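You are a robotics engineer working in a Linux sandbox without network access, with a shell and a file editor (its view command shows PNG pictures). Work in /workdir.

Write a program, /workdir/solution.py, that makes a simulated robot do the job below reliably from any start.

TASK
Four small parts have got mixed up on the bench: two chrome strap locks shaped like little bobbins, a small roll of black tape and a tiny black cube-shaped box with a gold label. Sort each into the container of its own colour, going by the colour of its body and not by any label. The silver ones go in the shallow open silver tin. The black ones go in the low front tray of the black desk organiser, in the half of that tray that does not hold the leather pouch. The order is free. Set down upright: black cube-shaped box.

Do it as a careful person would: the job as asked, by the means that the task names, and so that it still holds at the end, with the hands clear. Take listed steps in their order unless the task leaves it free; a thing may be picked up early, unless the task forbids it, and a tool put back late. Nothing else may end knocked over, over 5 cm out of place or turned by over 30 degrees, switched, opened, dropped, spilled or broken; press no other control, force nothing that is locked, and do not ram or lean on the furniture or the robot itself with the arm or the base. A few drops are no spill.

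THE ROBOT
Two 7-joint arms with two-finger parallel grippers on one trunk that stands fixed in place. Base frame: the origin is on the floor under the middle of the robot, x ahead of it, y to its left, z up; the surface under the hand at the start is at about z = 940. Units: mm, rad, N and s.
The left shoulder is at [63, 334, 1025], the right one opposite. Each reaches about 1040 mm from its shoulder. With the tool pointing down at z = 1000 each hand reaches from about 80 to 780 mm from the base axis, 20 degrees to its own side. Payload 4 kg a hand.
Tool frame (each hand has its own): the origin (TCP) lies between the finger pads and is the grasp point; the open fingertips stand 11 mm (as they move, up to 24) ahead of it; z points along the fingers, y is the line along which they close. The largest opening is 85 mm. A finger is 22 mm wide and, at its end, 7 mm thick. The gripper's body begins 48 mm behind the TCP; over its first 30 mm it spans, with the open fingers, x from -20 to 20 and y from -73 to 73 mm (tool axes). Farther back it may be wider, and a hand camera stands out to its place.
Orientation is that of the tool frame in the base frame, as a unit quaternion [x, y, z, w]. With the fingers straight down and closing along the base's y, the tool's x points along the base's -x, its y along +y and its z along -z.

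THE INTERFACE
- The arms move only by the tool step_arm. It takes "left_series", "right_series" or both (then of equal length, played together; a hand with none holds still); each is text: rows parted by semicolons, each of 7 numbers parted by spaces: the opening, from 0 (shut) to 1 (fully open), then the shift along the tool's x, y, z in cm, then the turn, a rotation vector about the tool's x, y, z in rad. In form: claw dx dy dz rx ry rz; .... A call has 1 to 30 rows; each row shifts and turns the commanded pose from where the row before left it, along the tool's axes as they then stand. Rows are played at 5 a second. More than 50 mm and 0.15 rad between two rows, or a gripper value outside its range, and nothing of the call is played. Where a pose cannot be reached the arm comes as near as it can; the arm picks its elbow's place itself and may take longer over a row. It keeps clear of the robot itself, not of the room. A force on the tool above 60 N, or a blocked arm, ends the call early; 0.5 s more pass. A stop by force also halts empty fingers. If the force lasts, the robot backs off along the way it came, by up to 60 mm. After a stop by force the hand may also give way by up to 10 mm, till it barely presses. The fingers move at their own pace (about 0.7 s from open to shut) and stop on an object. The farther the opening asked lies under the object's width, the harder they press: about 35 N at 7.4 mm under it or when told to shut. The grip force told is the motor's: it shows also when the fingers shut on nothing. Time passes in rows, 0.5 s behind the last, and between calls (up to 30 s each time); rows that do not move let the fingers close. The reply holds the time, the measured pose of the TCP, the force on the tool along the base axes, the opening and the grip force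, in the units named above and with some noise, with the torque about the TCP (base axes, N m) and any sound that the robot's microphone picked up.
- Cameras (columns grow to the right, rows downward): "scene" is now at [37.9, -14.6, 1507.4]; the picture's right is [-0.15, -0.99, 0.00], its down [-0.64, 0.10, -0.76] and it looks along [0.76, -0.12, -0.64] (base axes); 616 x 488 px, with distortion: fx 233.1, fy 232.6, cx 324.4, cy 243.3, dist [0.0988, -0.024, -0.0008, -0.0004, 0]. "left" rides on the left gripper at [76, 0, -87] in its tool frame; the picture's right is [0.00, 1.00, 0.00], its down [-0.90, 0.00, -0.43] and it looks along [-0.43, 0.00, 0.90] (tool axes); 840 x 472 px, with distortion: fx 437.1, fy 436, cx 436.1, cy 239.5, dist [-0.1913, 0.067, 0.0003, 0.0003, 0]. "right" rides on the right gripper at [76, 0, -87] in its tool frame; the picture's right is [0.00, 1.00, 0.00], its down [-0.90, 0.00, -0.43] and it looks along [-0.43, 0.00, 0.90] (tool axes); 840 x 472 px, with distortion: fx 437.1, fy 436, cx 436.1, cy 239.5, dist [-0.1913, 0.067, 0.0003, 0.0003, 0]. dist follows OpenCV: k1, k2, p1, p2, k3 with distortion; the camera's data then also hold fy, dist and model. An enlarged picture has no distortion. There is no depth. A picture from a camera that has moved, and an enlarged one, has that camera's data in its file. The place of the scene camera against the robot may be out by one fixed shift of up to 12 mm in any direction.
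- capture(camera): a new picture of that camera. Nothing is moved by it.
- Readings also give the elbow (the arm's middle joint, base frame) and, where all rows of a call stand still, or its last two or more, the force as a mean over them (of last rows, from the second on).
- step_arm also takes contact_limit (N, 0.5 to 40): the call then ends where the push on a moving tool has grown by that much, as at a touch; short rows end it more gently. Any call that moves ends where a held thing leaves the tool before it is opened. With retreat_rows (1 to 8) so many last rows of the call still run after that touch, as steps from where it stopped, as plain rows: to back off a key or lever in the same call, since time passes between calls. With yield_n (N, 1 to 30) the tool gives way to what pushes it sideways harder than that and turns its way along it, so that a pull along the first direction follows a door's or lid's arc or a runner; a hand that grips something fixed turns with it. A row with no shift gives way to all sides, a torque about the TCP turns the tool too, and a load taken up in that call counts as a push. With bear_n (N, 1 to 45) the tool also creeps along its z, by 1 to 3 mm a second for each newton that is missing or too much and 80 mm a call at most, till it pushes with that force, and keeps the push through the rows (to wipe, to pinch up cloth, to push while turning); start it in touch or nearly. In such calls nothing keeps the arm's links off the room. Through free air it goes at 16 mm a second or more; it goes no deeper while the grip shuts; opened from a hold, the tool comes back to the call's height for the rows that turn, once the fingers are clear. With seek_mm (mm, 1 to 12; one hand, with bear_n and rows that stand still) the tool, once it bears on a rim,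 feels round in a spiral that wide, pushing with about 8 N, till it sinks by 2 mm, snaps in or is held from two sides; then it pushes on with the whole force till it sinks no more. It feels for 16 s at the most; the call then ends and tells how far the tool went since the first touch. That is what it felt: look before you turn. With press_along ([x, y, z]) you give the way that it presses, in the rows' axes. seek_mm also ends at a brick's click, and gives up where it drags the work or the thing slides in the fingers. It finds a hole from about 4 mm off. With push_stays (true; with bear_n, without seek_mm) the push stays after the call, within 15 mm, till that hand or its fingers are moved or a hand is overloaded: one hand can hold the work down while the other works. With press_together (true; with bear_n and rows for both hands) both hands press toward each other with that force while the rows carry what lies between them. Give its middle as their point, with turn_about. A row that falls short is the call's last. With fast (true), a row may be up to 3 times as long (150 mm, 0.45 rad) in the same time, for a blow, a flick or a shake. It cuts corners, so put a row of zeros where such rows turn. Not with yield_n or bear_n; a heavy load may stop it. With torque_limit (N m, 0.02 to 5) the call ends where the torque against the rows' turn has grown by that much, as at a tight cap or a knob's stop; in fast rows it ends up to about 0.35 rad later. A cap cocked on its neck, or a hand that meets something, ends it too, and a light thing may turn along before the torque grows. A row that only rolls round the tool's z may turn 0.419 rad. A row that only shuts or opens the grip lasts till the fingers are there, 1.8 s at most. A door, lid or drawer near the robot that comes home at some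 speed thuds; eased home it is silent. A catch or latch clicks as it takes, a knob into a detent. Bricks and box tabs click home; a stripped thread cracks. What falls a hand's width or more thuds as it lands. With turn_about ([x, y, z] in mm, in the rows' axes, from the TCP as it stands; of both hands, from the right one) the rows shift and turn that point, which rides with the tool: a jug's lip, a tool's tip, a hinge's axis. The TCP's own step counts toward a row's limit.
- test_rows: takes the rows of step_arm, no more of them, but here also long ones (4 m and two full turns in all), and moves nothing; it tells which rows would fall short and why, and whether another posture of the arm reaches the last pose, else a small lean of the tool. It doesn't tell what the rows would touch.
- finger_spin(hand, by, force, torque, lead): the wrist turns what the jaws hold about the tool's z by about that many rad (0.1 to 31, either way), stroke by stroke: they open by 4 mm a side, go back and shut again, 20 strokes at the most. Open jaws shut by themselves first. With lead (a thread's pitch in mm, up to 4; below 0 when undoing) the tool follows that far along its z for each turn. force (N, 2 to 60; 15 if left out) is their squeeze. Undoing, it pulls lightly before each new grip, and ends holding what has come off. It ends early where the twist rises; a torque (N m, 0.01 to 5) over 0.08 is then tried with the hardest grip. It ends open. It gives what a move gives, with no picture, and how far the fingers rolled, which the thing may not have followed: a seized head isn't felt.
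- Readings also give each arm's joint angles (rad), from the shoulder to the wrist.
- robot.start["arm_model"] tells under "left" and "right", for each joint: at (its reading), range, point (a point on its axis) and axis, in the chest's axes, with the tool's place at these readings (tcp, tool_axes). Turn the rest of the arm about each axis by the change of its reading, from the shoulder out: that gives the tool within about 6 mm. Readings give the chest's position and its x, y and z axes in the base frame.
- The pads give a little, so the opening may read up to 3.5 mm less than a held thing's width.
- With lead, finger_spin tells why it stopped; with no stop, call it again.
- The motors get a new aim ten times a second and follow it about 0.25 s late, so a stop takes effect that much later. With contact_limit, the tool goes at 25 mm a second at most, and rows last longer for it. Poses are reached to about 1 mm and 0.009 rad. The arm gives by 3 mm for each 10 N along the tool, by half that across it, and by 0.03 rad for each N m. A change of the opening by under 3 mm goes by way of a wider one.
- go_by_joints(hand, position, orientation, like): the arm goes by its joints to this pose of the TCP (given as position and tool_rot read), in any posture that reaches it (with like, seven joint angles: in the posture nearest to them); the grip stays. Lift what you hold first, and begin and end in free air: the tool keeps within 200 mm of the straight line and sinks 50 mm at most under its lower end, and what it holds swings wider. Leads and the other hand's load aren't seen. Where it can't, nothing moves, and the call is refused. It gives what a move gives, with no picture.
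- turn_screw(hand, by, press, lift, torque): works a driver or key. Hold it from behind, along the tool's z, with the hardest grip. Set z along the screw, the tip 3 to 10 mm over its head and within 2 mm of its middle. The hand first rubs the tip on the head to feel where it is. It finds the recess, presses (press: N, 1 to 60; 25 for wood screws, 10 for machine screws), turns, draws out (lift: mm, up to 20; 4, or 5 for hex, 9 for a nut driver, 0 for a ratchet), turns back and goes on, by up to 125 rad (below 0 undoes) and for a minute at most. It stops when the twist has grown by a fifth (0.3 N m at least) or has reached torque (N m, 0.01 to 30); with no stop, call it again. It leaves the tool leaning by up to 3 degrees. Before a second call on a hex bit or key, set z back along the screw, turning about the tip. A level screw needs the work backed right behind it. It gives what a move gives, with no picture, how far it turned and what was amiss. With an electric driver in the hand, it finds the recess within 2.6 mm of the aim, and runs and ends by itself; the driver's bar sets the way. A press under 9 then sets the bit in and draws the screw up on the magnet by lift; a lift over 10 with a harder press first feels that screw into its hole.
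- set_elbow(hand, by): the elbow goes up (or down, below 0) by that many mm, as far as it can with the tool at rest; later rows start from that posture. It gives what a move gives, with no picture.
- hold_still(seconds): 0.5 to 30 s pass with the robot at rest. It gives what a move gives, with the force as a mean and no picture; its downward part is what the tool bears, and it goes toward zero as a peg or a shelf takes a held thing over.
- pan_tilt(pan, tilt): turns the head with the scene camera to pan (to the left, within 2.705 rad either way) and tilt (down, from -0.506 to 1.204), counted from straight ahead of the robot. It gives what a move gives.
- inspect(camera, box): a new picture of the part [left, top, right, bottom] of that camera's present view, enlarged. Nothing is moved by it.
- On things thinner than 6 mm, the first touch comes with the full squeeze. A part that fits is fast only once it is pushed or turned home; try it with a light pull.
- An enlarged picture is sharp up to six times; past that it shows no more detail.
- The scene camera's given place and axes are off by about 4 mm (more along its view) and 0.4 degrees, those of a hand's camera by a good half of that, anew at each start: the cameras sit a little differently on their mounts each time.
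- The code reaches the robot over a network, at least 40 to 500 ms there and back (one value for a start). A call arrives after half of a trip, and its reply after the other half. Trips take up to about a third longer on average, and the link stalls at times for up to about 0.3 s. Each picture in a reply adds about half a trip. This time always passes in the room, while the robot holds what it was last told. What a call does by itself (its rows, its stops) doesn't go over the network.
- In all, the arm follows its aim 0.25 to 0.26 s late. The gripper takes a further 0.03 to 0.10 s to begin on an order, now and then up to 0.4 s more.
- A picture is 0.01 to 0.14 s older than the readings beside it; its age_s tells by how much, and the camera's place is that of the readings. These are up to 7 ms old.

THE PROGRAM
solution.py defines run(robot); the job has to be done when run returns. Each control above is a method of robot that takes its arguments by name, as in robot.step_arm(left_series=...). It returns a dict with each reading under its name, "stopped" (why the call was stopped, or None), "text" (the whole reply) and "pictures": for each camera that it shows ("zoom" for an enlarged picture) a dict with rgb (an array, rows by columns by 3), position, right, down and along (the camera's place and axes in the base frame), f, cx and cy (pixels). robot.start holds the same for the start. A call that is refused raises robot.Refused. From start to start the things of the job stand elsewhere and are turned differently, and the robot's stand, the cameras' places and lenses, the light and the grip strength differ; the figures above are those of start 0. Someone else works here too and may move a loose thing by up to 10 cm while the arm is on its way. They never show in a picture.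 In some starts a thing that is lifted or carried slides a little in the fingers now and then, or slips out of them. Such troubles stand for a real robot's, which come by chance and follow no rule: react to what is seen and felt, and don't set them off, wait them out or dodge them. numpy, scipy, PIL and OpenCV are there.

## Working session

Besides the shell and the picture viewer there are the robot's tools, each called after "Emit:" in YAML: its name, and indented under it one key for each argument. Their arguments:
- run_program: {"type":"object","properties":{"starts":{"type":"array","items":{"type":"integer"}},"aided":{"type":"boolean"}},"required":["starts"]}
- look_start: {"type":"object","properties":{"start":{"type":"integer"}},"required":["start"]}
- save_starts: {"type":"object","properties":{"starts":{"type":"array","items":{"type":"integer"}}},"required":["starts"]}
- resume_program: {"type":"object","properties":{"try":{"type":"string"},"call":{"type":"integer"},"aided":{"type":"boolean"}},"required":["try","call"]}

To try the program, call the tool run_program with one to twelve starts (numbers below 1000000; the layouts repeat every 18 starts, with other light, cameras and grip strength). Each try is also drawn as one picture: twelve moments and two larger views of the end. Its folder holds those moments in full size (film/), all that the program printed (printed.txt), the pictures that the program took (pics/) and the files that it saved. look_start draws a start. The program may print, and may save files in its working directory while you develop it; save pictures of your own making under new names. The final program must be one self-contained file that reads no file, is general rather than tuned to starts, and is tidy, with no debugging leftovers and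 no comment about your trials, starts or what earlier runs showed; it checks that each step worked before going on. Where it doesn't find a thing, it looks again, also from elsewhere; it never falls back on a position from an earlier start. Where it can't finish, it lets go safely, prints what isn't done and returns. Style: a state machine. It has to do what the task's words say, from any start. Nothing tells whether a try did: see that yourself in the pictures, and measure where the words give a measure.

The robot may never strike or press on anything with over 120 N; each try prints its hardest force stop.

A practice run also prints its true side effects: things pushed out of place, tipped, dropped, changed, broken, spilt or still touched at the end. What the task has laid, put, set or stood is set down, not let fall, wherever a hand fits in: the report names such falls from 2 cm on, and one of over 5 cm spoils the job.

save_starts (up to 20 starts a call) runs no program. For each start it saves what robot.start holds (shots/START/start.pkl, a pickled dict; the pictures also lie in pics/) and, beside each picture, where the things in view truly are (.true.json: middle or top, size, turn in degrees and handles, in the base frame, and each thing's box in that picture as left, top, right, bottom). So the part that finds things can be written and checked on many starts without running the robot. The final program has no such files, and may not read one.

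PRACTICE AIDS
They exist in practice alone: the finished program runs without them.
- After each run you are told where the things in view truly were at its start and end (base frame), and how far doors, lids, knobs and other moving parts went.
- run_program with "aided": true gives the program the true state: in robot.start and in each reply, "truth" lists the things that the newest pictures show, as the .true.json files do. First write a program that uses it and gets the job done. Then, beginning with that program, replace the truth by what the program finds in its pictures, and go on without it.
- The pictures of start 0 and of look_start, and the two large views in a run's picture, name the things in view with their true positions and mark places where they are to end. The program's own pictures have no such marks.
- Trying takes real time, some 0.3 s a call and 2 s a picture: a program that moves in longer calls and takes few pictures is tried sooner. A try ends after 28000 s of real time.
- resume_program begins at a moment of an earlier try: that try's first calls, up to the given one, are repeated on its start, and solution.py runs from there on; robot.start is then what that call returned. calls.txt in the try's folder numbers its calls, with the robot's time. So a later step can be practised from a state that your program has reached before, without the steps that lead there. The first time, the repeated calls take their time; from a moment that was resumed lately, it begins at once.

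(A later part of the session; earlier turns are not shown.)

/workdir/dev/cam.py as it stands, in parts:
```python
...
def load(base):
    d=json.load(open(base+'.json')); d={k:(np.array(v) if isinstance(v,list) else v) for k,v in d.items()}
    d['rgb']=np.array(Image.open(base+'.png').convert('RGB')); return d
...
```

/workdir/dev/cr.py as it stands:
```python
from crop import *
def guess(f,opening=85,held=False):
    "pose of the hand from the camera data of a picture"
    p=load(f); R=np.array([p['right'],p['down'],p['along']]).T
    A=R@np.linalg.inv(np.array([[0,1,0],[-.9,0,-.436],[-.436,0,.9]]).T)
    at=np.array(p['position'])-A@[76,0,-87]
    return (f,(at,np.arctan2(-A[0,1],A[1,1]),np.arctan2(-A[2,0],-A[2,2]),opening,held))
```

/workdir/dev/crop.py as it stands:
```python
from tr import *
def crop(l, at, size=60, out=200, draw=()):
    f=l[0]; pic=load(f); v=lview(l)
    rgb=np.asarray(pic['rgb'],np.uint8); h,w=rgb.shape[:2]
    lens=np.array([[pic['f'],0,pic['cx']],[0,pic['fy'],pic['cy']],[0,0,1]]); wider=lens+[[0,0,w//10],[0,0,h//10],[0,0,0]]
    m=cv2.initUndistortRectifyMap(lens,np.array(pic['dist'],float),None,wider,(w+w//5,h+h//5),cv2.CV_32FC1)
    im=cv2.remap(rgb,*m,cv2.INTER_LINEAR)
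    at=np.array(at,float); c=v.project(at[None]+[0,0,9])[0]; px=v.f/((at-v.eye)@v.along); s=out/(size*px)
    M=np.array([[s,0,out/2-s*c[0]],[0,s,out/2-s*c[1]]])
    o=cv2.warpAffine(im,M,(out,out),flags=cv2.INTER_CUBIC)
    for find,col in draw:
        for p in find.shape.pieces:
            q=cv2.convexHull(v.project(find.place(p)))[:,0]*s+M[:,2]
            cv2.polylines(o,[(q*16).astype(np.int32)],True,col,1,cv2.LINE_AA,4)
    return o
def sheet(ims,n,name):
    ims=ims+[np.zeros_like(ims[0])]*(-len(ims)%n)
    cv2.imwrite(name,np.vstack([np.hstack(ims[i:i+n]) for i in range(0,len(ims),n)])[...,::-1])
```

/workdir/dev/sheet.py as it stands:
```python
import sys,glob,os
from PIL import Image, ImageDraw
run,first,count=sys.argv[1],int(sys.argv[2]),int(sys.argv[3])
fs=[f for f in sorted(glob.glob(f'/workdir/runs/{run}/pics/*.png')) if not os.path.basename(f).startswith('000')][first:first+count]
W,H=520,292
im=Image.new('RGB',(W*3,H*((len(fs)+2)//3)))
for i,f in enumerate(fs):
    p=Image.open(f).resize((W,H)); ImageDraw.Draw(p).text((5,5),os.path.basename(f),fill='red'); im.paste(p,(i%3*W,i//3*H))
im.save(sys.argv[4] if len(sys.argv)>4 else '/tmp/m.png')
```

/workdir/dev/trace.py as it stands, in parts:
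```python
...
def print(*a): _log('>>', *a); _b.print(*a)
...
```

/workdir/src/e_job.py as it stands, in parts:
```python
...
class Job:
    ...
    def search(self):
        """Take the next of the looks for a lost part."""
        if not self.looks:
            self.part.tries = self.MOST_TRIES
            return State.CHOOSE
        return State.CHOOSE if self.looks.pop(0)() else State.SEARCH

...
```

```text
truly, at the start (base frame, mm): chrome strap lock middle [495.0, -188.0, 952.0], turned -95.0 degrees; pick tin middle [655.0, -64.0, 950.0], turned -1.0 degrees; chrome strap lock middle [337.0, -290.0, 952.0], turned 140.0 degrees; roll of black tape middle [232.0, -307.0, 949.0], turned 30.0 degrees; organiser front tray top [716.0, 260.0, 944.0], turned 0.0 degrees; black shim box middle [420.0, -220.0, 959.0], turned 0.0 degrees; guitar tone knob middle [469.0, 118.0, 1004.0], turned to 300.0 degrees (shut 0.0, open 300.0); tremolo arm middle [456.0, 172.0, 1040.0], turned to 0.1 degrees (shut 0.0, open -100.0); first string fine tuner middle [381.0, 131.0, 1011.0], turned to -0.0 degrees (shut -900.0, open 900.0); guitar volume knob middle [435.0, 164.0, 1009.0], turned to 0.0 degrees (shut 0.0, open 300.0); second string fine tuner middle [370.0, 132.0, 1010.0], turned to -0.0 degrees (shut -900.0, open 900.0); third string fine tuner middle [360.0, 134.0, 1010.0], turned to -0.0 degrees (shut -900.0, open 900.0); fourth string fine tuner middle [349.0, 135.0, 1010.0], turned to -0.0 degrees (shut -900.0, open 900.0); black shim box lid middle [420.0, -220.0, 981.0], turned 0.0 degrees; pickup switch middle [463.0, 192.0, 1014.0], turned to 30.0 degrees (shut -30.0, open 30.0); floating bridge middle [351.0, 157.0, 1002.0], turned to 0.0 degrees (shut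 0.0, open 11.0)
truly, at the end (base frame, mm): chrome strap lock middle [637.0, -64.0, 956.0], turned -80.0 degrees; pick tin middle [655.0, -64.0, 950.0], turned -1.0 degrees; chrome strap lock middle [672.0, -64.0, 956.0], turned 139.0 degrees; roll of black tape middle [716.0, 299.0, 957.0], turned 60.0 degrees; organiser front tray top [716.0, 260.0, 944.0], turned 0.0 degrees; black shim box middle [715.0, 239.0, 967.0], turned -1.0 degrees; tremolo arm middle [456.0, 172.0, 1040.0], turned to 0.1 degrees (shut 0.0, open -100.0); high e string middle [403.0, 491.0, 1055.0], slid to -0.0 (shut 0.0, open 3.0); high b string middle [394.0, 492.0, 1055.0], slid to -0.0 (shut 0.0, open 3.0); third string middle [386.0, 493.0, 1055.0], slid to -0.0 (shut 0.0, open 3.0); fourth string middle [377.0, 493.0, 1055.0], slid to -0.0 (shut 0.0, open 3.0); electric guitar middle [377.0, 546.0, 1024.0], turned -4.0 degrees; fifth string middle [368.0, 494.0, 1055.0], slid to -0.0 (shut 0.0, open 3.0); low e string middle [360.0, 494.0, 1055.0], slid to -0.0 (shut 0.0, open 3.0); low b string middle [351.0, 495.0, 1055.0], slid to -0.0 (shut 0.0, open 3.0); guitar volume knob middle [435.0, 164.0, 1009.0], turned to 0.0 degrees (shut 0.0, open 300.0)
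truly, parts that move: guitar tone knob turns from 0 (shut) to 300 (open) degrees: 300 at the start, 300 to 300 on the way, 300 at the end; tremolo arm turns from 0 (shut) to -100 (open) degrees: 0.1 at the start, 0.1 to 0.1 on the way, 0.1 at the end; first string fine tuner turns from -900 (shut) to 900 (open) degrees: -0 at the start, -0 to -0 on the way, -0 at the end; guitar volume knob turns from 0 (shut) to 300 (open) degrees: 0 at the start, 0 to 0 on the way, 0 at the end; second string fine tuner turns from -900 (shut) to 900 (open) degrees: -0 at the start, -0 to -0 on the way, -0 at the end; third string fine tuner turns from -900 (shut) to 900 (open) degrees: -0 at the start, -0 to -0 on the way, -0 at the end; fourth string fine tuner turns from -900 (shut) to 900 (open) degrees: -0 at the start, -0 to -0 on the way, -0 at the end; pickup switch turns from -30 (shut) to 30 (open) degrees: 30 at the start, 30 to 30 on the way, 30 at the end
Setback in GRASP: the left arm fell short
All four parts are in their containers.

start 150: the program ran to its end; ended at 284 s after 157 calls; force stops 0; side effects: none; picture: runs/029_start150/film.png
truly, at the start (base frame, mm): chrome strap lock middle [381.0, -58.0, 952.0], turned 82.0 degrees; pick tin middle [723.0, -59.0, 950.0], turned 34.0 degrees; chrome strap lock middle [463.0, -182.0, 952.0], turned 125.0 degrees; roll of black tape middle [338.0, -144.0, 949.0], turned 162.0 degrees; black shim box middle [520.0, -220.0, 959.0], turned 0.0 degrees; seventh string fine tuner middle [418.0, 138.0, 1011.0], turned to -0.0 degrees (shut -900.0, open 900.0); sixth string fine tuner middle [428.0, 137.0, 1010.0], turned to -0.0 degrees (shut -900.0, open 900.0); fifth string fine tuner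 middle [439.0, 136.0, 1010.0], turned to -0.0 degrees (shut -900.0, open 900.0); fourth string fine tuner middle [449.0, 135.0, 1010.0], turned to -0.0 degrees (shut -900.0, open 900.0); third string fine tuner middle [460.0, 134.0, 1010.0], turned to -0.0 degrees (shut -900.0, open 900.0); second string fine tuner middle [470.0, 132.0, 1010.0], turned to -0.0 degrees (shut -900.0, open 900.0); floating bridge middle [451.0, 157.0, 1002.0], turned to 0.0 degrees (shut 0.0, open 11.0); first string fine tuner middle [481.0, 131.0, 1011.0], turned to -0.0 degrees (shut -900.0, open 900.0); strap button middle [443.0, 58.0, 966.0], turned to -0.0 degrees (shut 0.0, open 360.0); pale green cloth middle [342.0, 41.0, 949.0], its own corners [[354.0, 79.0, 945.0], [390.0, 48.0, 965.0], [334.0, -10.0, 943.0], [290.0, 36.0, 946.0]], 98% lying open; ribbed cream cloth middle [449.0, 28.0, 949.0], its own corners [[390.0, 70.0, 956.0], [528.0, 36.0, 947.0], [506.0, -26.0, 945.0], [370.0, 25.0, 946.0]], 92% lying open
truly, at the end (base frame, mm): chrome strap lock middle [739.0, -51.0, 956.0], turned -110.0 degrees; pick tin middle [723.0, -59.0, 950.0], turned 34.0 degrees; chrome strap lock middle [710.0, -69.0, 956.0], turned 125.0 degrees; roll of black tape middle [816.0, 299.0, 957.0], turned 162.0 degrees; organiser front tray top [816.0, 260.0, 944.0], turned 0.0 degrees; black shim box middle [815.0, 241.0, 967.0], turned 0.0 degrees; electric guitar middle [477.0, 546.0, 1024.0], turned -4.0 degrees; third string middle [486.0, 493.0, 1055.0], slid to -0.0 (shut 0.0, open 3.0); high b string middle [494.0, 492.0, 1055.0], slid to -0.0 (shut 0.0, open 3.0); fourth string middle [477.0, 493.0, 1055.0], slid to -0.0 (shut 0.0, open 3.0); high e string middle [503.0,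 491.0, 1055.0], slid to -0.0 (shut 0.0, open 3.0); fifth string middle [468.0, 494.0, 1055.0], slid to -0.0 (shut 0.0, open 3.0); low e string middle [460.0, 494.0, 1055.0], slid to -0.0 (shut 0.0, open 3.0); low b string middle [451.0, 495.0, 1055.0], slid to -0.0 (shut 0.0, open 3.0); tremolo arm middle [556.0, 172.0, 1040.0], turned to 0.1 degrees (shut 0.0, open -100.0); pickup switch middle [563.0, 192.0, 1014.0], turned to 30.0 degrees (shut -30.0, open 30.0)
truly, parts that move: seventh string fine tuner turns from -900 (shut) to 900 (open) degrees: -0 at the start, -0 to -0 on the way, -0 at the end; sixth string fine tuner turns from -900 (shut) to 900 (open) degrees: -0 at the start, -0 to -0 on the way, -0 at the end; fifth string fine tuner turns from -900 (shut) to 900 (open) degrees: -0 at the start, -0 to -0 on the way, -0 at the end; fourth string fine tuner turns from -900 (shut) to 900 (open) degrees: -0 at the start, -0 to -0 on the way, -0 at the end; third string fine tuner turns from -900 (shut) to 900 (open) degrees: -0 at the start, -0 to -0 on the way, -0 at the end; second string fine tuner turns from -900 (shut) to 900 (open) degrees: -0 at the start, -0 to -0 on the way, -0 at the end; floating bridge turns from 0 (shut) to 11 (open) degrees: 0 at the start, 0 to 0 on the way, 0 at the end; first string fine tuner turns from -900 (shut) to 900 (open) degrees: -0 at the start, -0 to -0 on the way, -0 at the end
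Setback in CARRY: stopped in row 7 (right hand): the held thing left the tool; the commanded pose is now the measured one
Setback in GRASP: the strap lock has slipped out
Setback in CARRY: stopped in row 11 (right hand): the held thing left the tool; the commanded pose is now the measured one
The strap lock is not where it was seen.
All four parts are in their containers.

start 151: the program ran to its end; ended at 149 s after 78 calls; force stops 0; side effects: none; picture: runs/029_start151/film.png
truly, at the start (base frame, mm): chrome strap lock middle [413.0, -178.0, 952.0], turned 159.0 degrees; pick tin middle [590.0, -85.0, 950.0], turned 104.0 degrees; chrome strap lock middle [314.0, -318.0, 952.0], turned -79.0 degrees; roll of black tape middle [229.0, -239.0, 949.0], turned 58.0 degrees; organiser front tray top [766.0, 210.0, 944.0], turned 0.0 degrees; black shim box middle [470.0, -270.0, 959.0], turned 0.0 degrees; tremolo arm middle [506.0, 122.0, 1040.0], turned to 0.1 degrees (shut 0.0, open -100.0); first string fine tuner middle [431.0, 81.0, 1011.0], turned to -0.0 degrees (shut -900.0, open 900.0); second string fine tuner middle [420.0, 82.0, 1010.0], turned to -0.0 degrees (shut -900.0, open 900.0); third string fine tuner middle [410.0, 84.0, 1010.0], turned to -0.0 degrees (shut -900.0, open 900.0); fourth string fine tuner middle [399.0, 85.0, 1010.0], turned to -0.0 degrees (shut -900.0, open 900.0); guitar volume knob middle [485.0, 114.0, 1009.0], turned to 0.0 degrees (shut 0.0, open 300.0); fifth string fine tuner middle [389.0, 86.0, 1010.0], turned to -0.0 degrees (shut -900.0, open 900.0); guitar tone knob middle [519.0, 68.0, 1004.0], turned to 300.0 degrees (shut 0.0, open 300.0); sixth string fine tuner middle [378.0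, 87.0, 1010.0], turned to -0.0 degrees (shut -900.0, open 900.0); floating bridge middle [401.0, 107.0, 1002.0], turned to 0.0 degrees (shut 0.0, open 11.0)
truly, at the end (base frame, mm): chrome strap lock middle [592.0, -104.0, 956.0], turned 159.0 degrees; pick tin middle [590.0, -85.0, 950.0], turned 104.0 degrees; chrome strap lock middle [586.0, -68.0, 956.0], turned -79.0 degrees; roll of black tape middle [769.0, 249.0, 957.0], turned 62.0 degrees; organiser front tray top [766.0, 210.0, 944.0], turned 0.0 degrees; black shim box middle [770.0, 194.0, 967.0], turned 0.0 degrees; high e string middle [453.0, 441.0, 1055.0], slid to -0.0 (shut 0.0, open 3.0); high b string middle [444.0, 442.0, 1055.0], slid to -0.0 (shut 0.0, open 3.0); third string middle [436.0, 443.0, 1055.0], slid to -0.0 (shut 0.0, open 3.0); fourth string middle [427.0, 443.0, 1055.0], slid to -0.0 (shut 0.0, open 3.0); fifth string middle [418.0, 444.0, 1055.0], slid to -0.0 (shut 0.0, open 3.0); low e string middle [410.0, 444.0, 1055.0], slid to -0.0 (shut 0.0, open 3.0); low b string middle [401.0, 445.0, 1055.0], slid to -0.0 (shut 0.0, open 3.0); electric guitar middle [427.0, 496.0, 1024.0], turned -4.0 degrees; tremolo arm middle [506.0, 122.0, 1040.0], turned to 0.1 degrees (shut 0.0, open -100.0); rubber work mat middle [444.0, 341.0, 941.0], turned 0.0 degrees
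truly, parts that move: tremolo arm turns from 0 (shut) to -100 (open) degrees: 0.1 at the start, 0.1 to 0.1 on the way, 0.1 at the end; first string fine tuner turns from -900 (shut) to 900 (open) degrees: -0 at the start, -0 to -0 on the way, -0 at the end; second string fine tuner turns from -900 (shut) to 900 (open) degrees: -0 at the start, -0 to -0 on the way, -0 at the end; third string fine tuner turns from -900 (shut) to 900 (open) degrees: -0 at the start, -0 to -0 on the way, -0 at the end; fourth string fine tuner turns from -900 (shut) to 900 (open) degrees: -0 at the start, -0 to -0 on the way, -0 at the end; guitar volume knob turns from 0 (shut) to 300 (open) degrees: 0 at the start, 0 to 0 on the way, 0 at the end; fifth string fine tuner turns from -900 (shut) to 900 (open) degrees: -0 at the start, -0 to -0 on the way, -0 at the end; guitar tone knob turns from 0 (shut) to 300 (open) degrees: 300 at the start, 300 to 300 on the way, 300 at the end
All four parts are in their containers.

start 152: the program ran to its end; ended at 150 s after 78 calls; force stops 0; side effects: none; picture: runs/029_start152/film.png
truly, at the start (base frame, mm): chrome strap lock middle [388.0, -70.0, 952.0], turned -158.0 degrees; pick tin middle [570.0, -40.0, 950.0], turned 90.0 degrees; chrome strap lock middle [383.0, -267.0, 952.0], turned -19.0 degrees; roll of black tape middle [186.0, -184.0, 949.0], turned -85.0 degrees; organiser front tray top [716.0, 260.0, 944.0], turned 0.0 degrees; black shim box middle [420.0, -220.0, 959.0], turned 0.0 degrees; first string fine tuner middle [381.0, 131.0, 1011.0], turned to -0.0 degrees (shut -900.0, open 900.0); second string fine tuner middle [370.0, 132.0, 1010.0], turned to -0.0 degrees (shut -900.0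, open 900.0); third string fine tuner middle [360.0, 134.0, 1010.0], turned to -0.0 degrees (shut -900.0, open 900.0); fourth string fine tuner middle [349.0, 135.0, 1010.0], turned to -0.0 degrees (shut -900.0, open 900.0); fifth string fine tuner middle [339.0, 136.0, 1010.0], turned to -0.0 degrees (shut -900.0, open 900.0); sixth string fine tuner middle [328.0, 137.0, 1010.0], turned to -0.0 degrees (shut -900.0, open 900.0); seventh string fine tuner middle [318.0, 138.0, 1011.0], turned to -0.0 degrees (shut -900.0, open 900.0); tremolo arm middle [456.0, 172.0, 1040.0], turned to 0.1 degrees (shut 0.0, open -100.0); floating bridge middle [351.0, 157.0, 1002.0], turned to 0.0 degrees (shut 0.0, open 11.0); guitar volume knob middle [435.0, 164.0, 1009.0], turned to 0.0 degrees (shut 0.0, open 300.0)
truly, at the end (base frame, mm): chrome strap lock middle [569.0, -58.0, 956.0], turned -159.0 degrees; pick tin middle [570.0, -40.0, 950.0], turned 90.0 degrees; chrome strap lock middle [570.0, -26.0, 956.0], turned -18.0 degrees; roll of black tape middle [718.0, 298.0, 957.0], turned -85.0 degrees; organiser front tray top [716.0, 260.0, 944.0], turned 0.0 degrees; black shim box middle [718.0, 240.0, 967.0], turned 0.0 degrees; tremolo arm middle [456.0, 172.0, 1040.0], turned to 0.1 degrees (shut 0.0, open -100.0); high e string middle [403.0, 491.0, 1055.0], slid to -0.0 (shut 0.0, open 3.0); high b string middle [394.0, 492.0, 1055.0], slid to -0.0 (shut 0.0, open 3.0); third string middle [386.0, 493.0, 1055.0], slid to -0.0 (shut 0.0, open 3.0); fourth string middle [377.0, 493.0, 1055.0], slid to -0.0 (shut 0.0, open 3.0); electric guitar middle [377.0, 546.0, 1024.0], turned -4.0 degrees; fifth string middle [368.0, 494.0, 1055.0], slid to -0.0 (shut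 0.0, open 3.0); low e string middle [360.0, 494.0, 1055.0], slid to -0.0 (shut 0.0, open 3.0); low b string middle [351.0, 495.0, 1055.0], slid to -0.0 (shut 0.0, open 3.0); guitar volume knob middle [435.0, 164.0, 1009.0], turned to 0.0 degrees (shut 0.0, open 300.0)
truly, parts that move: first string fine tuner turns from -900 (shut) to 900 (open) degrees: -0 at the start, -0 to -0 on the way, -0 at the end; second string fine tuner turns from -900 (shut) to 900 (open) degrees: -0 at the start, -0 to -0 on the way, -0 at the end; third string fine tuner turns from -900 (shut) to 900 (open) degrees: -0 at the start, -0 to -0 on the way, -0 at the end; fourth string fine tuner turns from -900 (shut) to 900 (open) degrees: -0 at the start, -0 to -0 on the way, -0 at the end; fifth string fine tuner turns from -900 (shut) to 900 (open) degrees: -0 at the start, -0 to -0 on the way, -0 at the end; sixth string fine tuner turns from -900 (shut) to 900 (open) degrees: -0 at the start, -0 to -0 on the way, -0 at the end; seventh string fine tuner turns from -900 (shut) to 900 (open) degrees: -0 at the start, -0 to -0 on the way, -0 at the end; tremolo arm turns from 0 (shut) to -100 (open) degrees: 0.1 at the start, 0.1 to 0.1 on the way, 0.1 at the end
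All four parts are in their containers.

start 153: the program ran to its end; ended at 147 s after 79 calls; force stops 0; side effects: none; picture: runs/029_start153/film.png
truly, at the start (base frame, mm): chrome strap lock middle [287.0, -179.0, 952.0], turned 143.0 degrees; pick tin middle [355.0, -91.0, 950.0], turned 28.0 degrees; chrome strap lock middle [301.0, -363.0, 952.0], turned -50.0 degrees; roll of black tape middle [215.0, -171.0, 949.0], turned 2.0 degrees; organiser front tray top [716.0, 260.0, 944.0], turned 0.0 degrees; black shim box middle [420.0, -220.0, 959.0], turned 0.0 degrees; first string fine tuner middle [381.0, 131.0, 1011.0], turned to -0.0 degrees (shut -900.0, open 900.0); second string fine tuner middle [370.0, 132.0, 1010.0], turned to -0.0 degrees (shut -900.0, open 900.0); third string fine tuner middle [360.0, 134.0, 1010.0], turned to -0.0 degrees (shut -900.0, open 900.0); fourth string fine tuner middle [349.0, 135.0, 1010.0], turned to -0.0 degrees (shut -900.0, open 900.0); fifth string fine tuner middle [339.0, 136.0, 1010.0], turned to -0.0 degrees (shut -900.0, open 900.0); sixth string fine tuner middle [328.0, 137.0, 1010.0], turned to -0.0 degrees (shut -900.0, open 900.0); seventh string fine tuner middle [318.0, 138.0, 1011.0], turned to -0.0 degrees (shut -900.0, open 900.0); tremolo arm middle [456.0, 172.0, 1040.0], turned to 0.1 degrees (shut 0.0, open -100.0); floating bridge middle [351.0, 157.0, 1002.0], turned to 0.0 degrees (shut 0.0, open 11.0); guitar tone knob middle [469.0, 118.0, 1004.0], turned to 300.0 degrees (shut 0.0, open 300.0)
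truly, at the end (base frame, mm): chrome strap lock middle [341.0, -101.0, 956.0], turned 159.0 degrees; pick tin middle [355.0, -91.0, 950.0], turned 28.0 degrees; chrome strap lock middle [368.0, -87.0, 956.0], turned -49.0 degrees; roll of black tape middle [716.0, 297.0, 957.0], turned 2.0 degrees; organiser front tray top [716.0, 260.0, 944.0], turned 0.0 degrees; black shim box middle [719.0, 239.0, 967.0], turned -1.0 degrees; tremolo arm middle [456.0, 172.0, 1040.0], turned to 0.1 degrees (shut 0.0, open -100.0); high e string middle [403.0, 491.0, 1055.0], slid to -0.0 (shut 0.0, open 3.0); fourth string middle [377.0, 493.0, 1055.0], slid to -0.0 (shut 0.0, open 3.0); electric guitar middle [377.0, 546.0, 1024.0], turned -4.0 degrees; fifth string middle [368.0, 494.0, 1055.0], slid to -0.0 (shut 0.0, open 3.0); low e string middle [360.0, 494.0, 1055.0], slid to -0.0 (shut 0.0, open 3.0); low b string middle [351.0, 495.0, 1055.0], slid to -0.0 (shut 0.0, open 3.0); guitar volume knob middle [435.0, 164.0, 1009.0], turned to 0.0 degrees (shut 0.0, open 300.0); rubber work mat middle [394.0, 391.0, 941.0], turned 0.0 degrees; black cross screwdriver middle [609.0, 335.0, 954.0], turned 78.0 degrees
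truly, parts that move: first string fine tuner turns from -900 (shut) to 900 (open) degrees: -0 at the start, -0 to -0 on the way, -0 at the end; second string fine tuner turns from -900 (shut) to 900 (open) degrees: -0 at the start, -0 to -0 on the way, -0 at the end; third string fine tuner turns from -900 (shut) to 900 (open) degrees: -0 at the start, -0 to -0 on the way, -0 at the end; fourth string fine tuner turns from -900 (shut) to 900 (open) degrees: -0 at the start, -0 to -0 on the way, -0 at the end; fifth string fine tuner turns from -900 (shut) to 900 (open) degrees: -0 at the start, -0 to -0 on the way, -0 at the end; sixth string fine tuner turns from -900 (shut) to 900 (open) degrees: -0 at the start, -0 to -0 on the way, -0 at the end; seventh string fine tuner turns from -900 (shut) to 900 (open) degrees: -0 at the start, -0 to -0 on the way, -0 at the end; tremolo arm turns from 0 (shut) to -100 (open) degrees: 0.1 at the start, 0.1 to 0.1 on the way, 0.1 at the end
All four parts are in their containers.

start 154: the program ran to its end; ended at 145 s after 81 calls; force stops 0; side effects: none; picture: runs/029_start154/film.png
truly, at the start (base frame, mm): chrome strap lock middle [556.0, -17.0, 952.0], turned -10.0 degrees; pick tin middle [706.0, 11.0, 950.0], turned 54.0 degrees; chrome strap lock middle [234.0, -140.0, 952.0], turned 171.0 degrees; roll of black tape middle [316.0, -222.0, 949.0], turned 147.0 degrees; organiser front tray top [766.0, 310.0, 944.0], turned 0.0 degrees; black shim box middle [470.0, -170.0, 959.0], turned 0.0 degrees; seventh string fine tuner middle [368.0, 188.0, 1011.0], turned to -0.0 degrees (shut -900.0, open 900.0); sixth string fine tuner middle [378.0, 187.0, 1010.0], turned to -0.0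 degrees (shut -900.0, open 900.0); fifth string fine tuner middle [389.0, 186.0, 1010.0], turned to -0.0 degrees (shut -900.0, open 900.0); fourth string fine tuner middle [399.0, 185.0, 1010.0], turned to -0.0 degrees (shut -900.0, open 900.0); third string fine tuner middle [410.0, 184.0, 1010.0], turned to -0.0 degrees (shut -900.0, open 900.0); second string fine tuner middle [420.0, 182.0, 1010.0], turned to -0.0 degrees (shut -900.0, open 900.0); first string fine tuner middle [431.0, 181.0, 1011.0], turned to -0.0 degrees (shut -900.0, open 900.0); floating bridge middle [401.0, 207.0, 1002.0], turned to 0.0 degrees (shut 0.0, open 11.0); strap button middle [393.0, 108.0, 966.0], turned to -0.0 degrees (shut 0.0, open 360.0); tremolo arm middle [506.0, 222.0, 1040.0], turned to 0.1 degrees (shut 0.0, open -100.0)
truly, at the end (base frame, mm): chrome strap lock middle [696.0, -3.0, 956.0], turned 80.0 degrees; pick tin middle [706.0, 11.0, 950.0], turned 54.0 degrees; chrome strap lock middle [714.0, 23.0, 956.0], turned 171.0 degrees; roll of black tape middle [765.0, 346.0, 957.0], turned 147.0 degrees; organiser front tray top [766.0, 310.0, 944.0], turned 0.0 degrees; black shim box middle [765.0, 288.0, 967.0], turned 0.0 degrees; tremolo arm middle [506.0, 222.0, 1040.0], turned to 0.1 degrees (shut 0.0, open -100.0); electric guitar middle [427.0, 596.0, 1024.0], turned -4.0 degrees; guitar volume knob middle [485.0, 214.0, 1009.0], turned to 0.0 degrees (shut 0.0, open 300.0); floating bridge middle [401.0, 207.0, 1002.0], turned to 0.0 degrees (shut 0.0, open 11.0); high e string middle [453.0, 541.0, 1055.0], slid to -0.0 (shut 0.0, open 3.0); high b string middle [444.0, 542.0, 1055.0], slid to -0.0 (shut 0.0, open 3.0); third string middle [436.0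, 543.0, 1055.0], slid to -0.0 (shut 0.0, open 3.0); guitar tone knob middle [519.0, 168.0, 1004.0], turned to 300.0 degrees (shut 0.0, open 300.0); fourth string middle [427.0, 543.0, 1055.0], slid to -0.0 (shut 0.0, open 3.0); fifth string middle [418.0, 544.0, 1055.0], slid to -0.0 (shut 0.0, open 3.0)
truly, parts that move: seventh string fine tuner turns from -900 (shut) to 900 (open) degrees: -0 at the start, -0 to -0 on the way, -0 at the end; sixth string fine tuner turns from -900 (shut) to 900 (open) degrees: -0 at the start, -0 to -0 on the way, -0 at the end; fifth string fine tuner turns from -900 (shut) to 900 (open) degrees: -0 at the start, -0 to -0 on the way, -0 at the end; fourth string fine tuner turns from -900 (shut) to 900 (open) degrees: -0 at the start, -0 to -0 on the way, -0 at the end; third string fine tuner turns from -900 (shut) to 900 (open) degrees: -0 at the start, -0 to -0 on the way, -0 at the end; second string fine tuner turns from -900 (shut) to 900 (open) degrees: -0 at the start, -0 to -0 on the way, -0 at the end; first string fine tuner turns from -900 (shut) to 900 (open) degrees: -0 at the start, -0 to -0 on the way, -0 at the end; floating bridge turns from 0 (shut) to 11 (open) degrees: 0 at the start, 0 to 0 on the way, 0 at the end
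All four parts are in their containers.
```

```bash
cd /workdir; python3 dev/sheet.py 029_start150 11 24 /tmp/m1.png; sed -n 44,78p runs/029_start149/calls.txt | tr '\n' ';'; echo; ls runs | grep -E "start(131|113|5)$"; grep -n -B12 -A14 "fell short" runs/027_start131/printed.txt | cut -c1-220
```

```text
44 92.8 s step_arm;45 95.4 s step_arm;46 96.5 s step_arm;47 97.7 s step_arm;48 99.0 s step_arm;49 99.2 s capture;50 102.8 s step_arm;51 106.7 s go_by_joints;52 111.2 s step_arm;53 111.5 s capture;54 113.0 s step_arm;55 113.2 s capture;56 114.6 s step_arm;57 115.5 s step_arm;58 116.6 s step_arm;59 117.7 s step_arm;60 122.0 s go_by_joints;61 126.3 s step_arm;62 126.5 s capture;63 128.1 s step_arm;64 128.3 s capture;65 130.9 s step_arm;66 131.1 s capture;67 133.5 s step_arm;68 133.7 s capture;69 135.3 s step_arm;70 135.5 s capture;71 137.9 s step_arm;72 139.2 s step_arm;73 140.7 s step_arm;74 146.8 s step_arm;75 152.0 s step_arm;76 154.6 s step_arm;77 155.8 s step_arm;78 157.3 s step_arm;
006_start5
010_start5
020_start5
022_start5
023_start5
025_start113
027_start131
1:Setback in APPROACH: the left arm fell short
2-All four parts are in their containers.
```

View /tmp/m1.png

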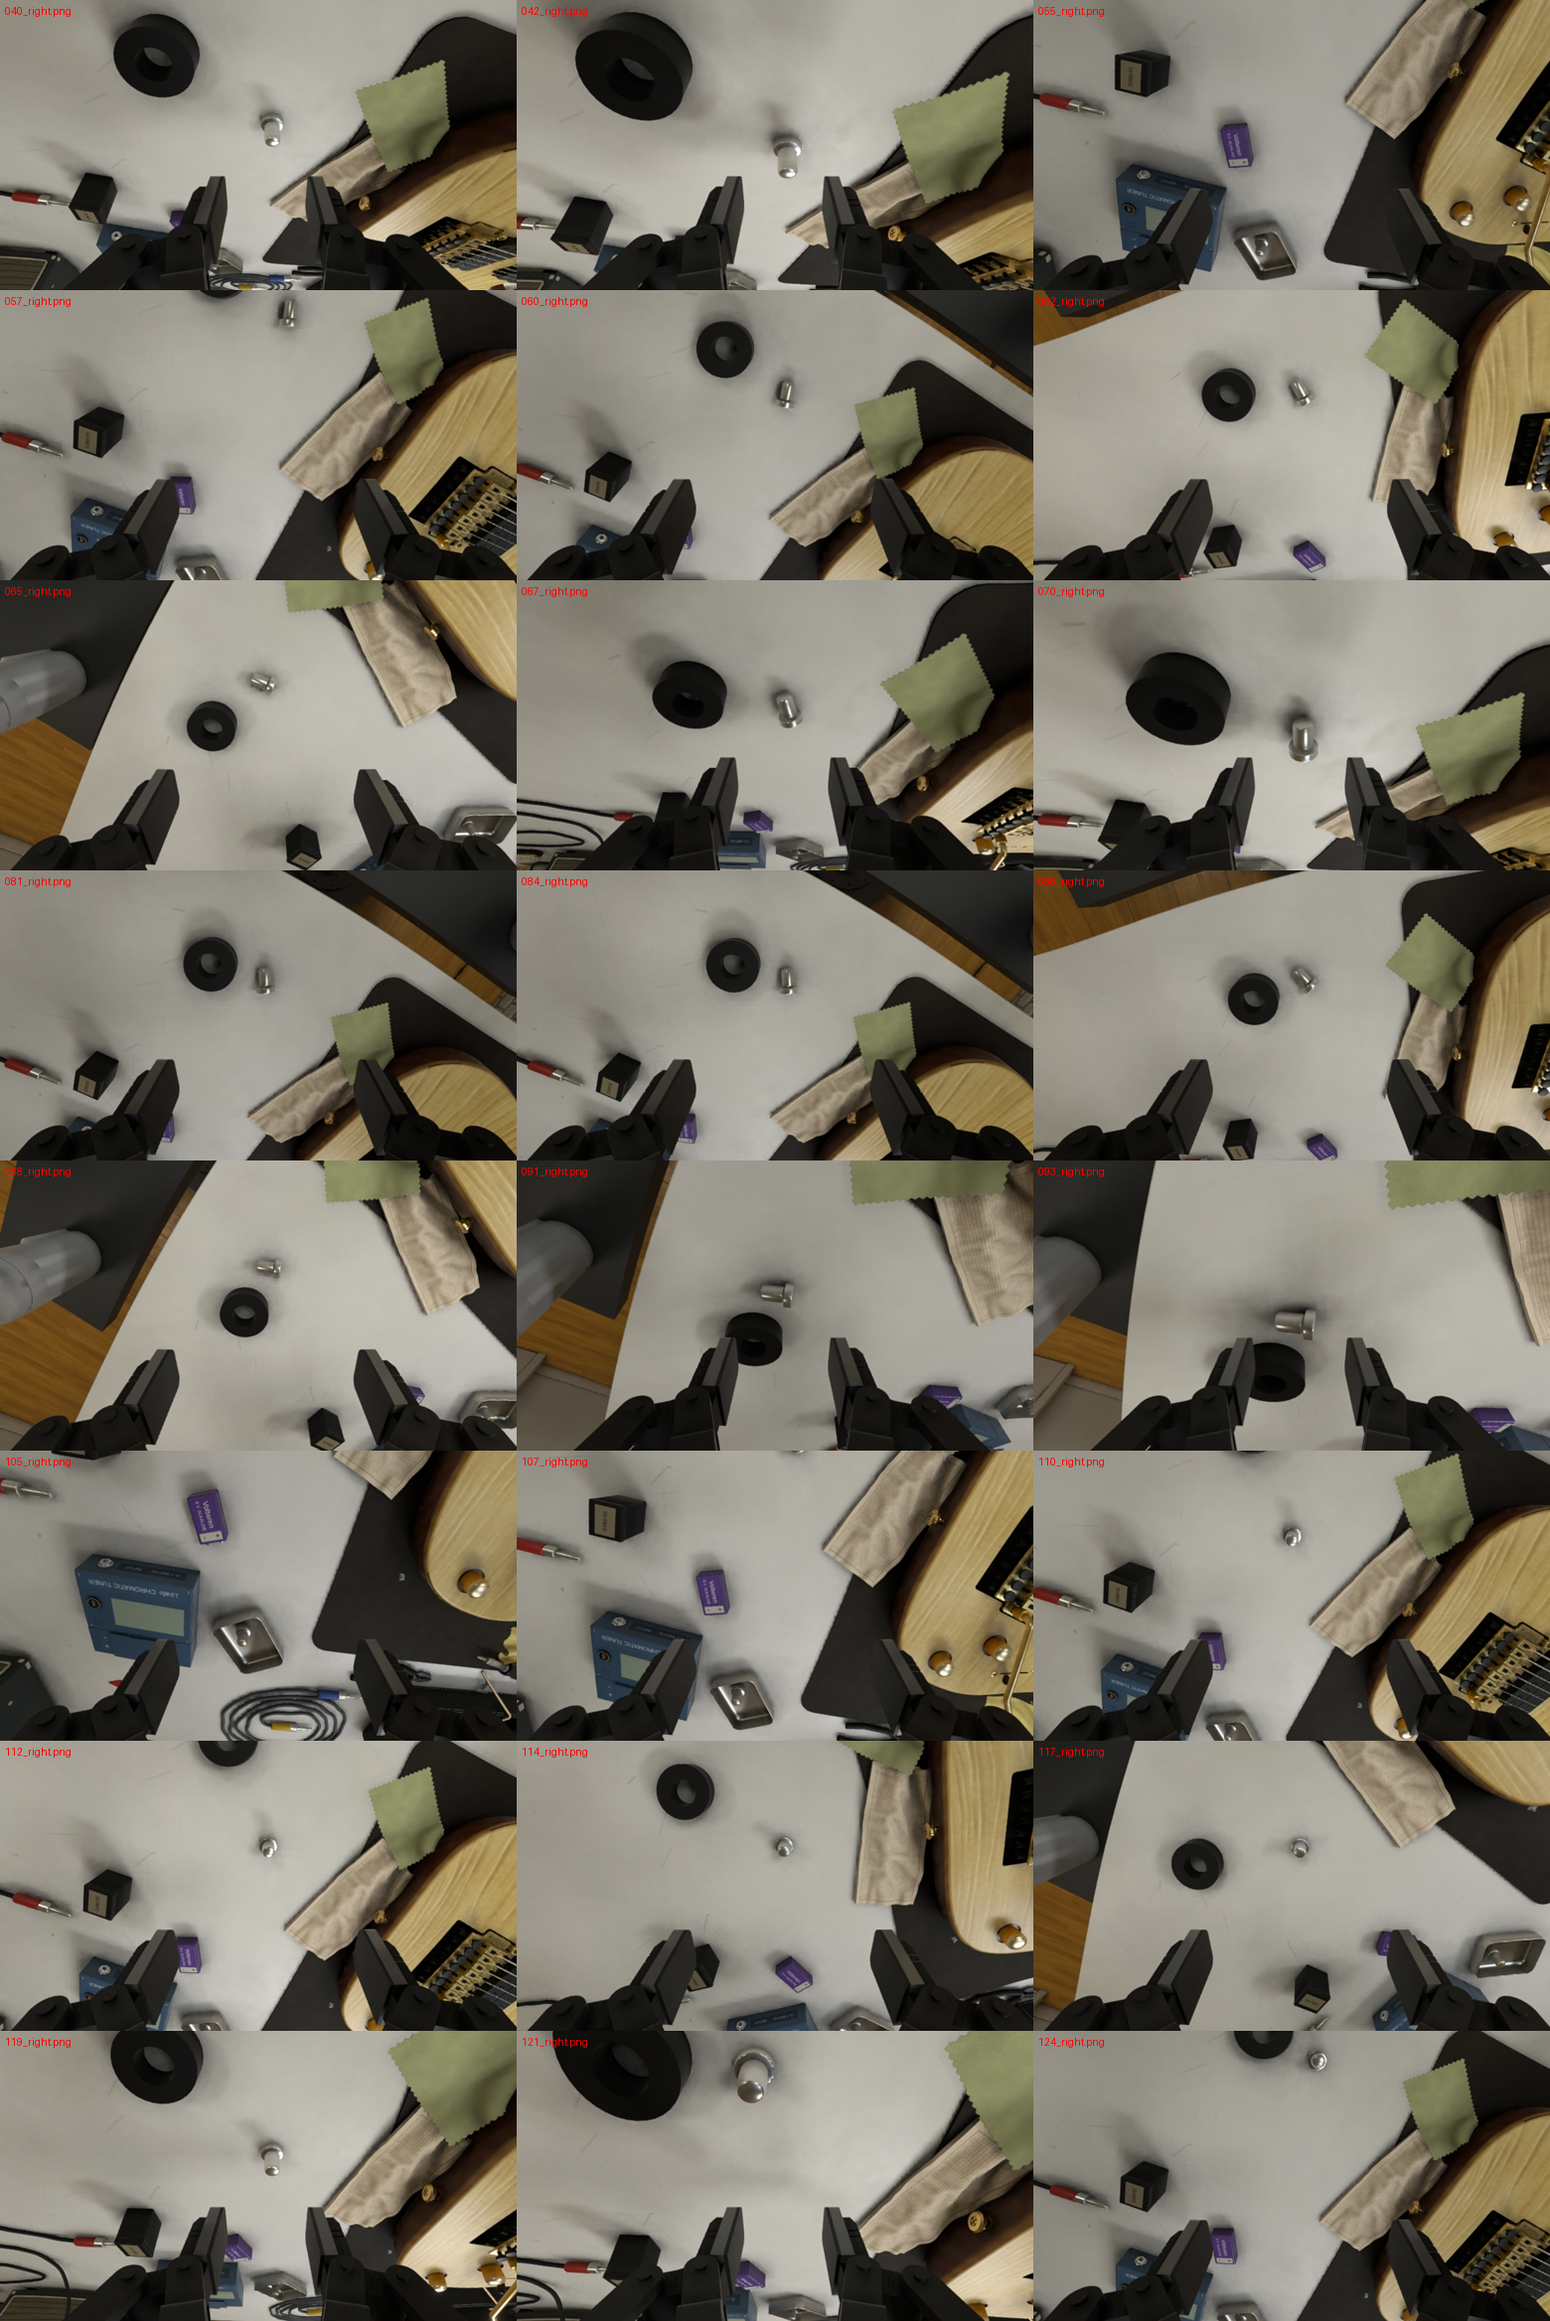

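```bash
cd /workdir; cat dev/trace.py | head -50; ls runs/027_start131; python3 - <<'E'
import sys; sys.path.insert(0,'/workdir/dev')
from cr import *
import glob
for run in ('029_start149','027_start131','025_start113'):
    print(run)
    for f in sorted(glob.glob(f'/workdir/runs/{run}/pics/*_left.png'))[3:]:
        _,(at,y,l,_,_)=guess(f[:-4]); print('  ',f[-12:],at.round(),np.degrees([y,l]).round())
E
cat runs/025_start113/printed.txt
```

```text
# ======== development trace (not part of the final program)
import builtins as _b, time as _t
_LOG = open('log.txt', 'w')
def _log(*a): _b.print(*a, file=_LOG, flush=True)
def print(*a): _log('>>', *a); _b.print(*a)
def _p(p): return f'{np.round(p.at).astype(int)} y{np.degrees(p.yaw):.0f} l{np.degrees(p.lean):.0f}'
def _f(f): return f and f'{f.shape.kind}{"(lying)" * f.shape.lying} {f.score:.2f} {np.round(f.at, 1)} {np.degrees(f.yaw):.0f}'
_n = [0]
_read0 = Arm._read
def _read(s, reply, y):
    _read0(s, reply, y); s.reply = reply
Arm._read = _read
def _wrap_arm(name):
    f = getattr(Arm, name)
    def g(s, *a, **k):
        try:
            r = f(s, *a, **k); return r
        finally:
            R = s.reply
            goal = _p(a[-1]) if a and isinstance(a[-1], Pose) else a
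            _log(f"    {name} {s.side} t={R['time']} goal {goal} at {_p(s.pose)} w {s.width} g {R[s.side + '_gripper_force']} F {R[s.side + '_contact_force']} q {np.round(R[s.side + '_joint angles'], 2)} {(R.get('stopped') or '')[:90]}")
    setattr(Arm, name, g)
for _name in ('move', 'swing', 'grip'): _wrap_arm(_name)
_look0 = Arm.look
_POSES = []
def _look(s):
    import json
    _n[0] += 1; _POSES.append([list(s.pose.at), s.pose.yaw, s.pose.lean, s.width, bool(s.holds)]); json.dump(_POSES, open('poses.json', 'w'))
    _log(f'    look #{_n[0]}'); return _look0(s)
Arm.look = _look
def _wrap_state(name):
    f = getattr(Job, name)
    def g(s):
        _log(name.upper()); t0 = _t.process_time()
        r = f(s)
        sc = s.scene
        if name == 'verify' or name == 'search' and r is State.CHOOSE: _log('  ->', _f(s.part.find), s.part.done, 'tin', _f(sc.tin))
        if name == 'survey': _log('  tin', _f(sc.tin), '|', ' | '.join(f'{_f(p.find)} {p.done}' for p in sc.parts), f'cpu {_t.process_time() - t0:.0f}')
        if name == 'find_tray': _log('  tray', _f(sc.tray), sc.free_side)
        if name in ('choose', 'approach', 'check_tin') and s.transfer: T = s.transfer; _log('  ', T.arm.side, T.goal, _f(T.source), 'grasp', _p(T.grasp), 'release', _p(T.release))
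        return r
    setattr(Job, name, g)
for _s in State: _wrap_state(_s.name.lower())
calls.txt
film
film.png
log.txt
pics
poses.json
printed.txt
solution.py
029_start149
   066_left.png [ 219. -305. 1036.] [-0. 14.]
   068_left.png [ 225. -307. 1003.] [-0. 14.]
   077_left.png [ 218. -284. 1111.] [-60.  10.]
   079_left.png [ 218. -282. 1112.] [-60.  10.]
   081_left.png [ 175. -288. 1114.] [-21.  19.]
   084_left.png [ 219. -300. 1036.] [-30.  14.]
   086_left.png [ 228. -305.  994.] [-31.  14.]
   098_left.png [ 703.  294. 1079.] [-0. 14.]
   101_left.png [ 400. -221. 1046.] [-0. 14.]
   103_left.png [ 413. -221. 1000.] [-0. 14.]
   116_left.png [ 705.  240. 1085.] [-1. 14.]
027_start131
   063_left.png [ 214. -307. 1037.] [-0. 14.]
   071_left.png [ 218. -281. 1111.] [-60.  10.]
   074_left.png [ 220. -280. 1113.] [-60.  10.]
   076_left.png [ 176. -285. 1111.] [-20.  20.]
   078_left.png [ 218. -296. 1039.] [-30.  14.]
   081_left.png [ 227. -303.  995.] [-30.  14.]
   093_left.png [ 704.  298. 1078.] [ 0. 13.]
   096_left.png [ 402. -222. 1043.] [ 1. 13.]
   098_left.png [ 413. -217. 1000.] [ 0. 14.]
   111_left.png [ 704.  243. 1085.] [-0. 14.]
025_start113
   062_left.png [ 210. -306. 1038.] [-0. 13.]
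   070_left.png [ 219. -281. 1106.] [-60.   9.]
   073_left.png [ 218. -279. 1109.] [-60.   9.]
   075_left.png [ 175. -284. 1108.] [-20.  19.]
   077_left.png [ 215. -295. 1039.] [-30.  14.]
   080_left.png [ 225. -299.  995.] [-30.  14.]
   092_left.png [ 700.  296. 1081.] [-1. 14.]
   095_left.png [ 396. -222. 1046.] [-0. 13.]
   097_left.png [ 410. -218. 1002.] [-0. 13.]
   109_left.png [ 703.  240. 1085.] [-0. 14.]
Setback in APPROACH: the left arm fell short
All four parts are in their containers.
```

```bash
cd /workdir; grep -n -B8 -A8 "fell short" runs/027_start131/log.txt | cut -c1-230; python3 - <<'E'
import pickle,glob
s=pickle.load(open(sorted(glob.glob('/workdir/shots/*/start.pkl'))[0],'rb'))
print(s['arm_model']['left']['range']); print(s['arm_model']['left']['point'])
E
grep -h "left" runs/02[67]_*/log.txt | grep "move left" | python3 -c "
import sys,re
import numpy as np
rows=[]
for l in sys.stdin:
    m=re.search(r'at \[(.*?)\] y(\S+) l(\S+) w .* q \[(.*?)\]',l)
    if m: rows.append([*map(float,m[1].split()),float(m[2]),float(m[3]),*map(float,m[4].split())])
r=np.array(rows); r=r[r[:,2]<1050]
np.set_printoptions(suppress=True,linewidth=200)
print(r[np.argsort(-r[:,5])][:14])
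"
```

```text
76-CHOOSE
77-   left organiser roll of tape 0.78 [ 233.4 -309.   940. ] 0 grasp [ 233 -309  965] y0 l14 release [716 298 973] y-0 l14
78-APPROACH
79-    move right t=81.0 goal [ 420 -300 1150] y-15 l0 at [ 419 -300 1149] y-15 l0 w 84.8 g 0.1 F [-0.4, -1.1, 0.1] q [ 0.03  0.11 -0.06  1.41  0.01  1.62  2.79] 
80-    swing right t=84.6 goal [ 250 -680 1170] y-85 l0 at [ 250 -680 1170] y-85 l-0 w 84.8 g 0.1 F [0.1, 1.0, 0.9] q [-1.07  0.21  0.01  1.23 -0.01  1.71  2.74] 
81-    move left t=89.0 goal [ 215 -309 1038] y0 l14 at [ 214 -307 1037] y-0 l14 w 76.4 g 0.0 F [-0.7, 0.5, 0.9] q [ 1.34  0.95 -0.49  0.47  0.65  1.76  1.63] 
82-    look #17
83-    move left t=90.4 goal [ 224 -306  994] y0 l14 at [ 221 -306 1008] y-0 l14 w 76.4 g 0.1 F [0.2, 0.0, -0.1] q [ 1.3   0.93 -0.5   0.6   0.64  1.66  1.59] 
84:>> Setback in APPROACH: the left arm fell short
85-RECOVER
86-    grip left t=91.2 goal (76,) at [ 221 -306 1008] y-0 l14 w 76.4 g 0.1 F [0.2, 0.1, -0.1] q [ 1.3   0.93 -0.5   0.6   0.64  1.66  1.59] 
87-    move left t=92.2 goal [ 209 -306 1056] y-0 l14 at [ 209 -305 1050] y-0 l14 w 76.4 g 0.0 F [0.2, -1.1, -0.8] q [ 1.36  0.95 -0.48  0.43  0.64  1.8   1.65] 
88-    grip left t=93.1 goal (85.0,) at [ 209 -305 1050] y-0 l14 w 85.1 g 0.1 F [0.1, 0.2, -1.4] q [ 1.36  0.95 -0.48  0.42  0.64  1.8   1.65] 
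89-    swing left t=97.3 goal [ 480  330 1220] y15 l15 at [ 481  330 1220] y15 l15 w 85.1 g 0.0 F [0.6, -0.7, 0.4] q [0.07 0.09 0.01 1.24 0.08 1.56 2.84] 
90-SEARCH
91-    move left t=101.5 goal [ 217 -280 1110] y-60 l10 at [ 218 -282 1111] y-60 l10 w 85.1 g 0.1 F [0.6, 0.3, 0.1] q [ 1.17  0.76 -0.57  0.62  0.47  1.67  2.7 ] 
92-    look #18
[[-3.05433, 3.05433], [-2.19911, 2.19911], [-3.05433, 3.05433], [0.03491, 2.53073], [-3.05433, 3.05433], [-2.04204, 2.04204], [-3.05433, 3.05433]]
[[60.0, 330.0, -128.4], [63.0, 334.5, 0.0], [88.2, 325.1, 208.8], [106.1, 305.3, 417.5], [271.5, 179.5, 435.3], [357.4, 118.1, 444.3], [357.3, 117.9, 276.8]]
[[ 214.   -307.   1037.     -0.     14.      1.34    0.95   -0.49    0.47    0.65    1.76    1.63]
 [ 221.   -306.   1008.     -0.     14.      1.3     0.93   -0.5     0.6     0.64    1.66    1.59]
 [ 218.   -296.   1039.    -30.     14.      1.25    0.77   -0.44    0.82    0.51    1.48    2.09]
 [ 221.   -299.   1022.    -30.     14.      1.24    0.78   -0.44    0.84    0.52    1.44    2.08]
 [ 227.   -303.    994.    -30.     14.      1.23    0.81   -0.43    0.9     0.52    1.37    2.07]
 [ 233.   -306.    965.    -30.     14.      1.22    0.83   -0.43    0.94    0.53    1.31    2.06]
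 [ 249.   -266.   1034.      0.     14.      1.21    0.81   -0.49    0.76    0.59    1.62    1.61]
 [ 208.   -241.   1041.     -0.     14.      1.21    0.73   -0.56    0.93    0.61    1.58    1.49]
 [ 258.   -267.   1023.     -0.     14.      1.2     0.83   -0.48    0.77    0.59    1.6     1.62]
 [ 211.   -239.   1026.      0.     14.      1.19    0.73   -0.56    0.98    0.6     1.54    1.48]
 [ 264.   -266.    990.      0.     14.      1.18    0.84   -0.48    0.87    0.6     1.5     1.59]
 [ 336.   -349.   1025.    -30.     20.      1.18    0.98   -0.51    0.47    0.7     1.52    2.28]
 [ 218.   -238.    999.      0.     14.      1.18    0.74   -0.55    1.05    0.62    1.46    1.46]
 [ 337.   -341.   1039.    -30.     20.      1.17    0.96   -0.53    0.47    0.7     1.53    2.28]]
```

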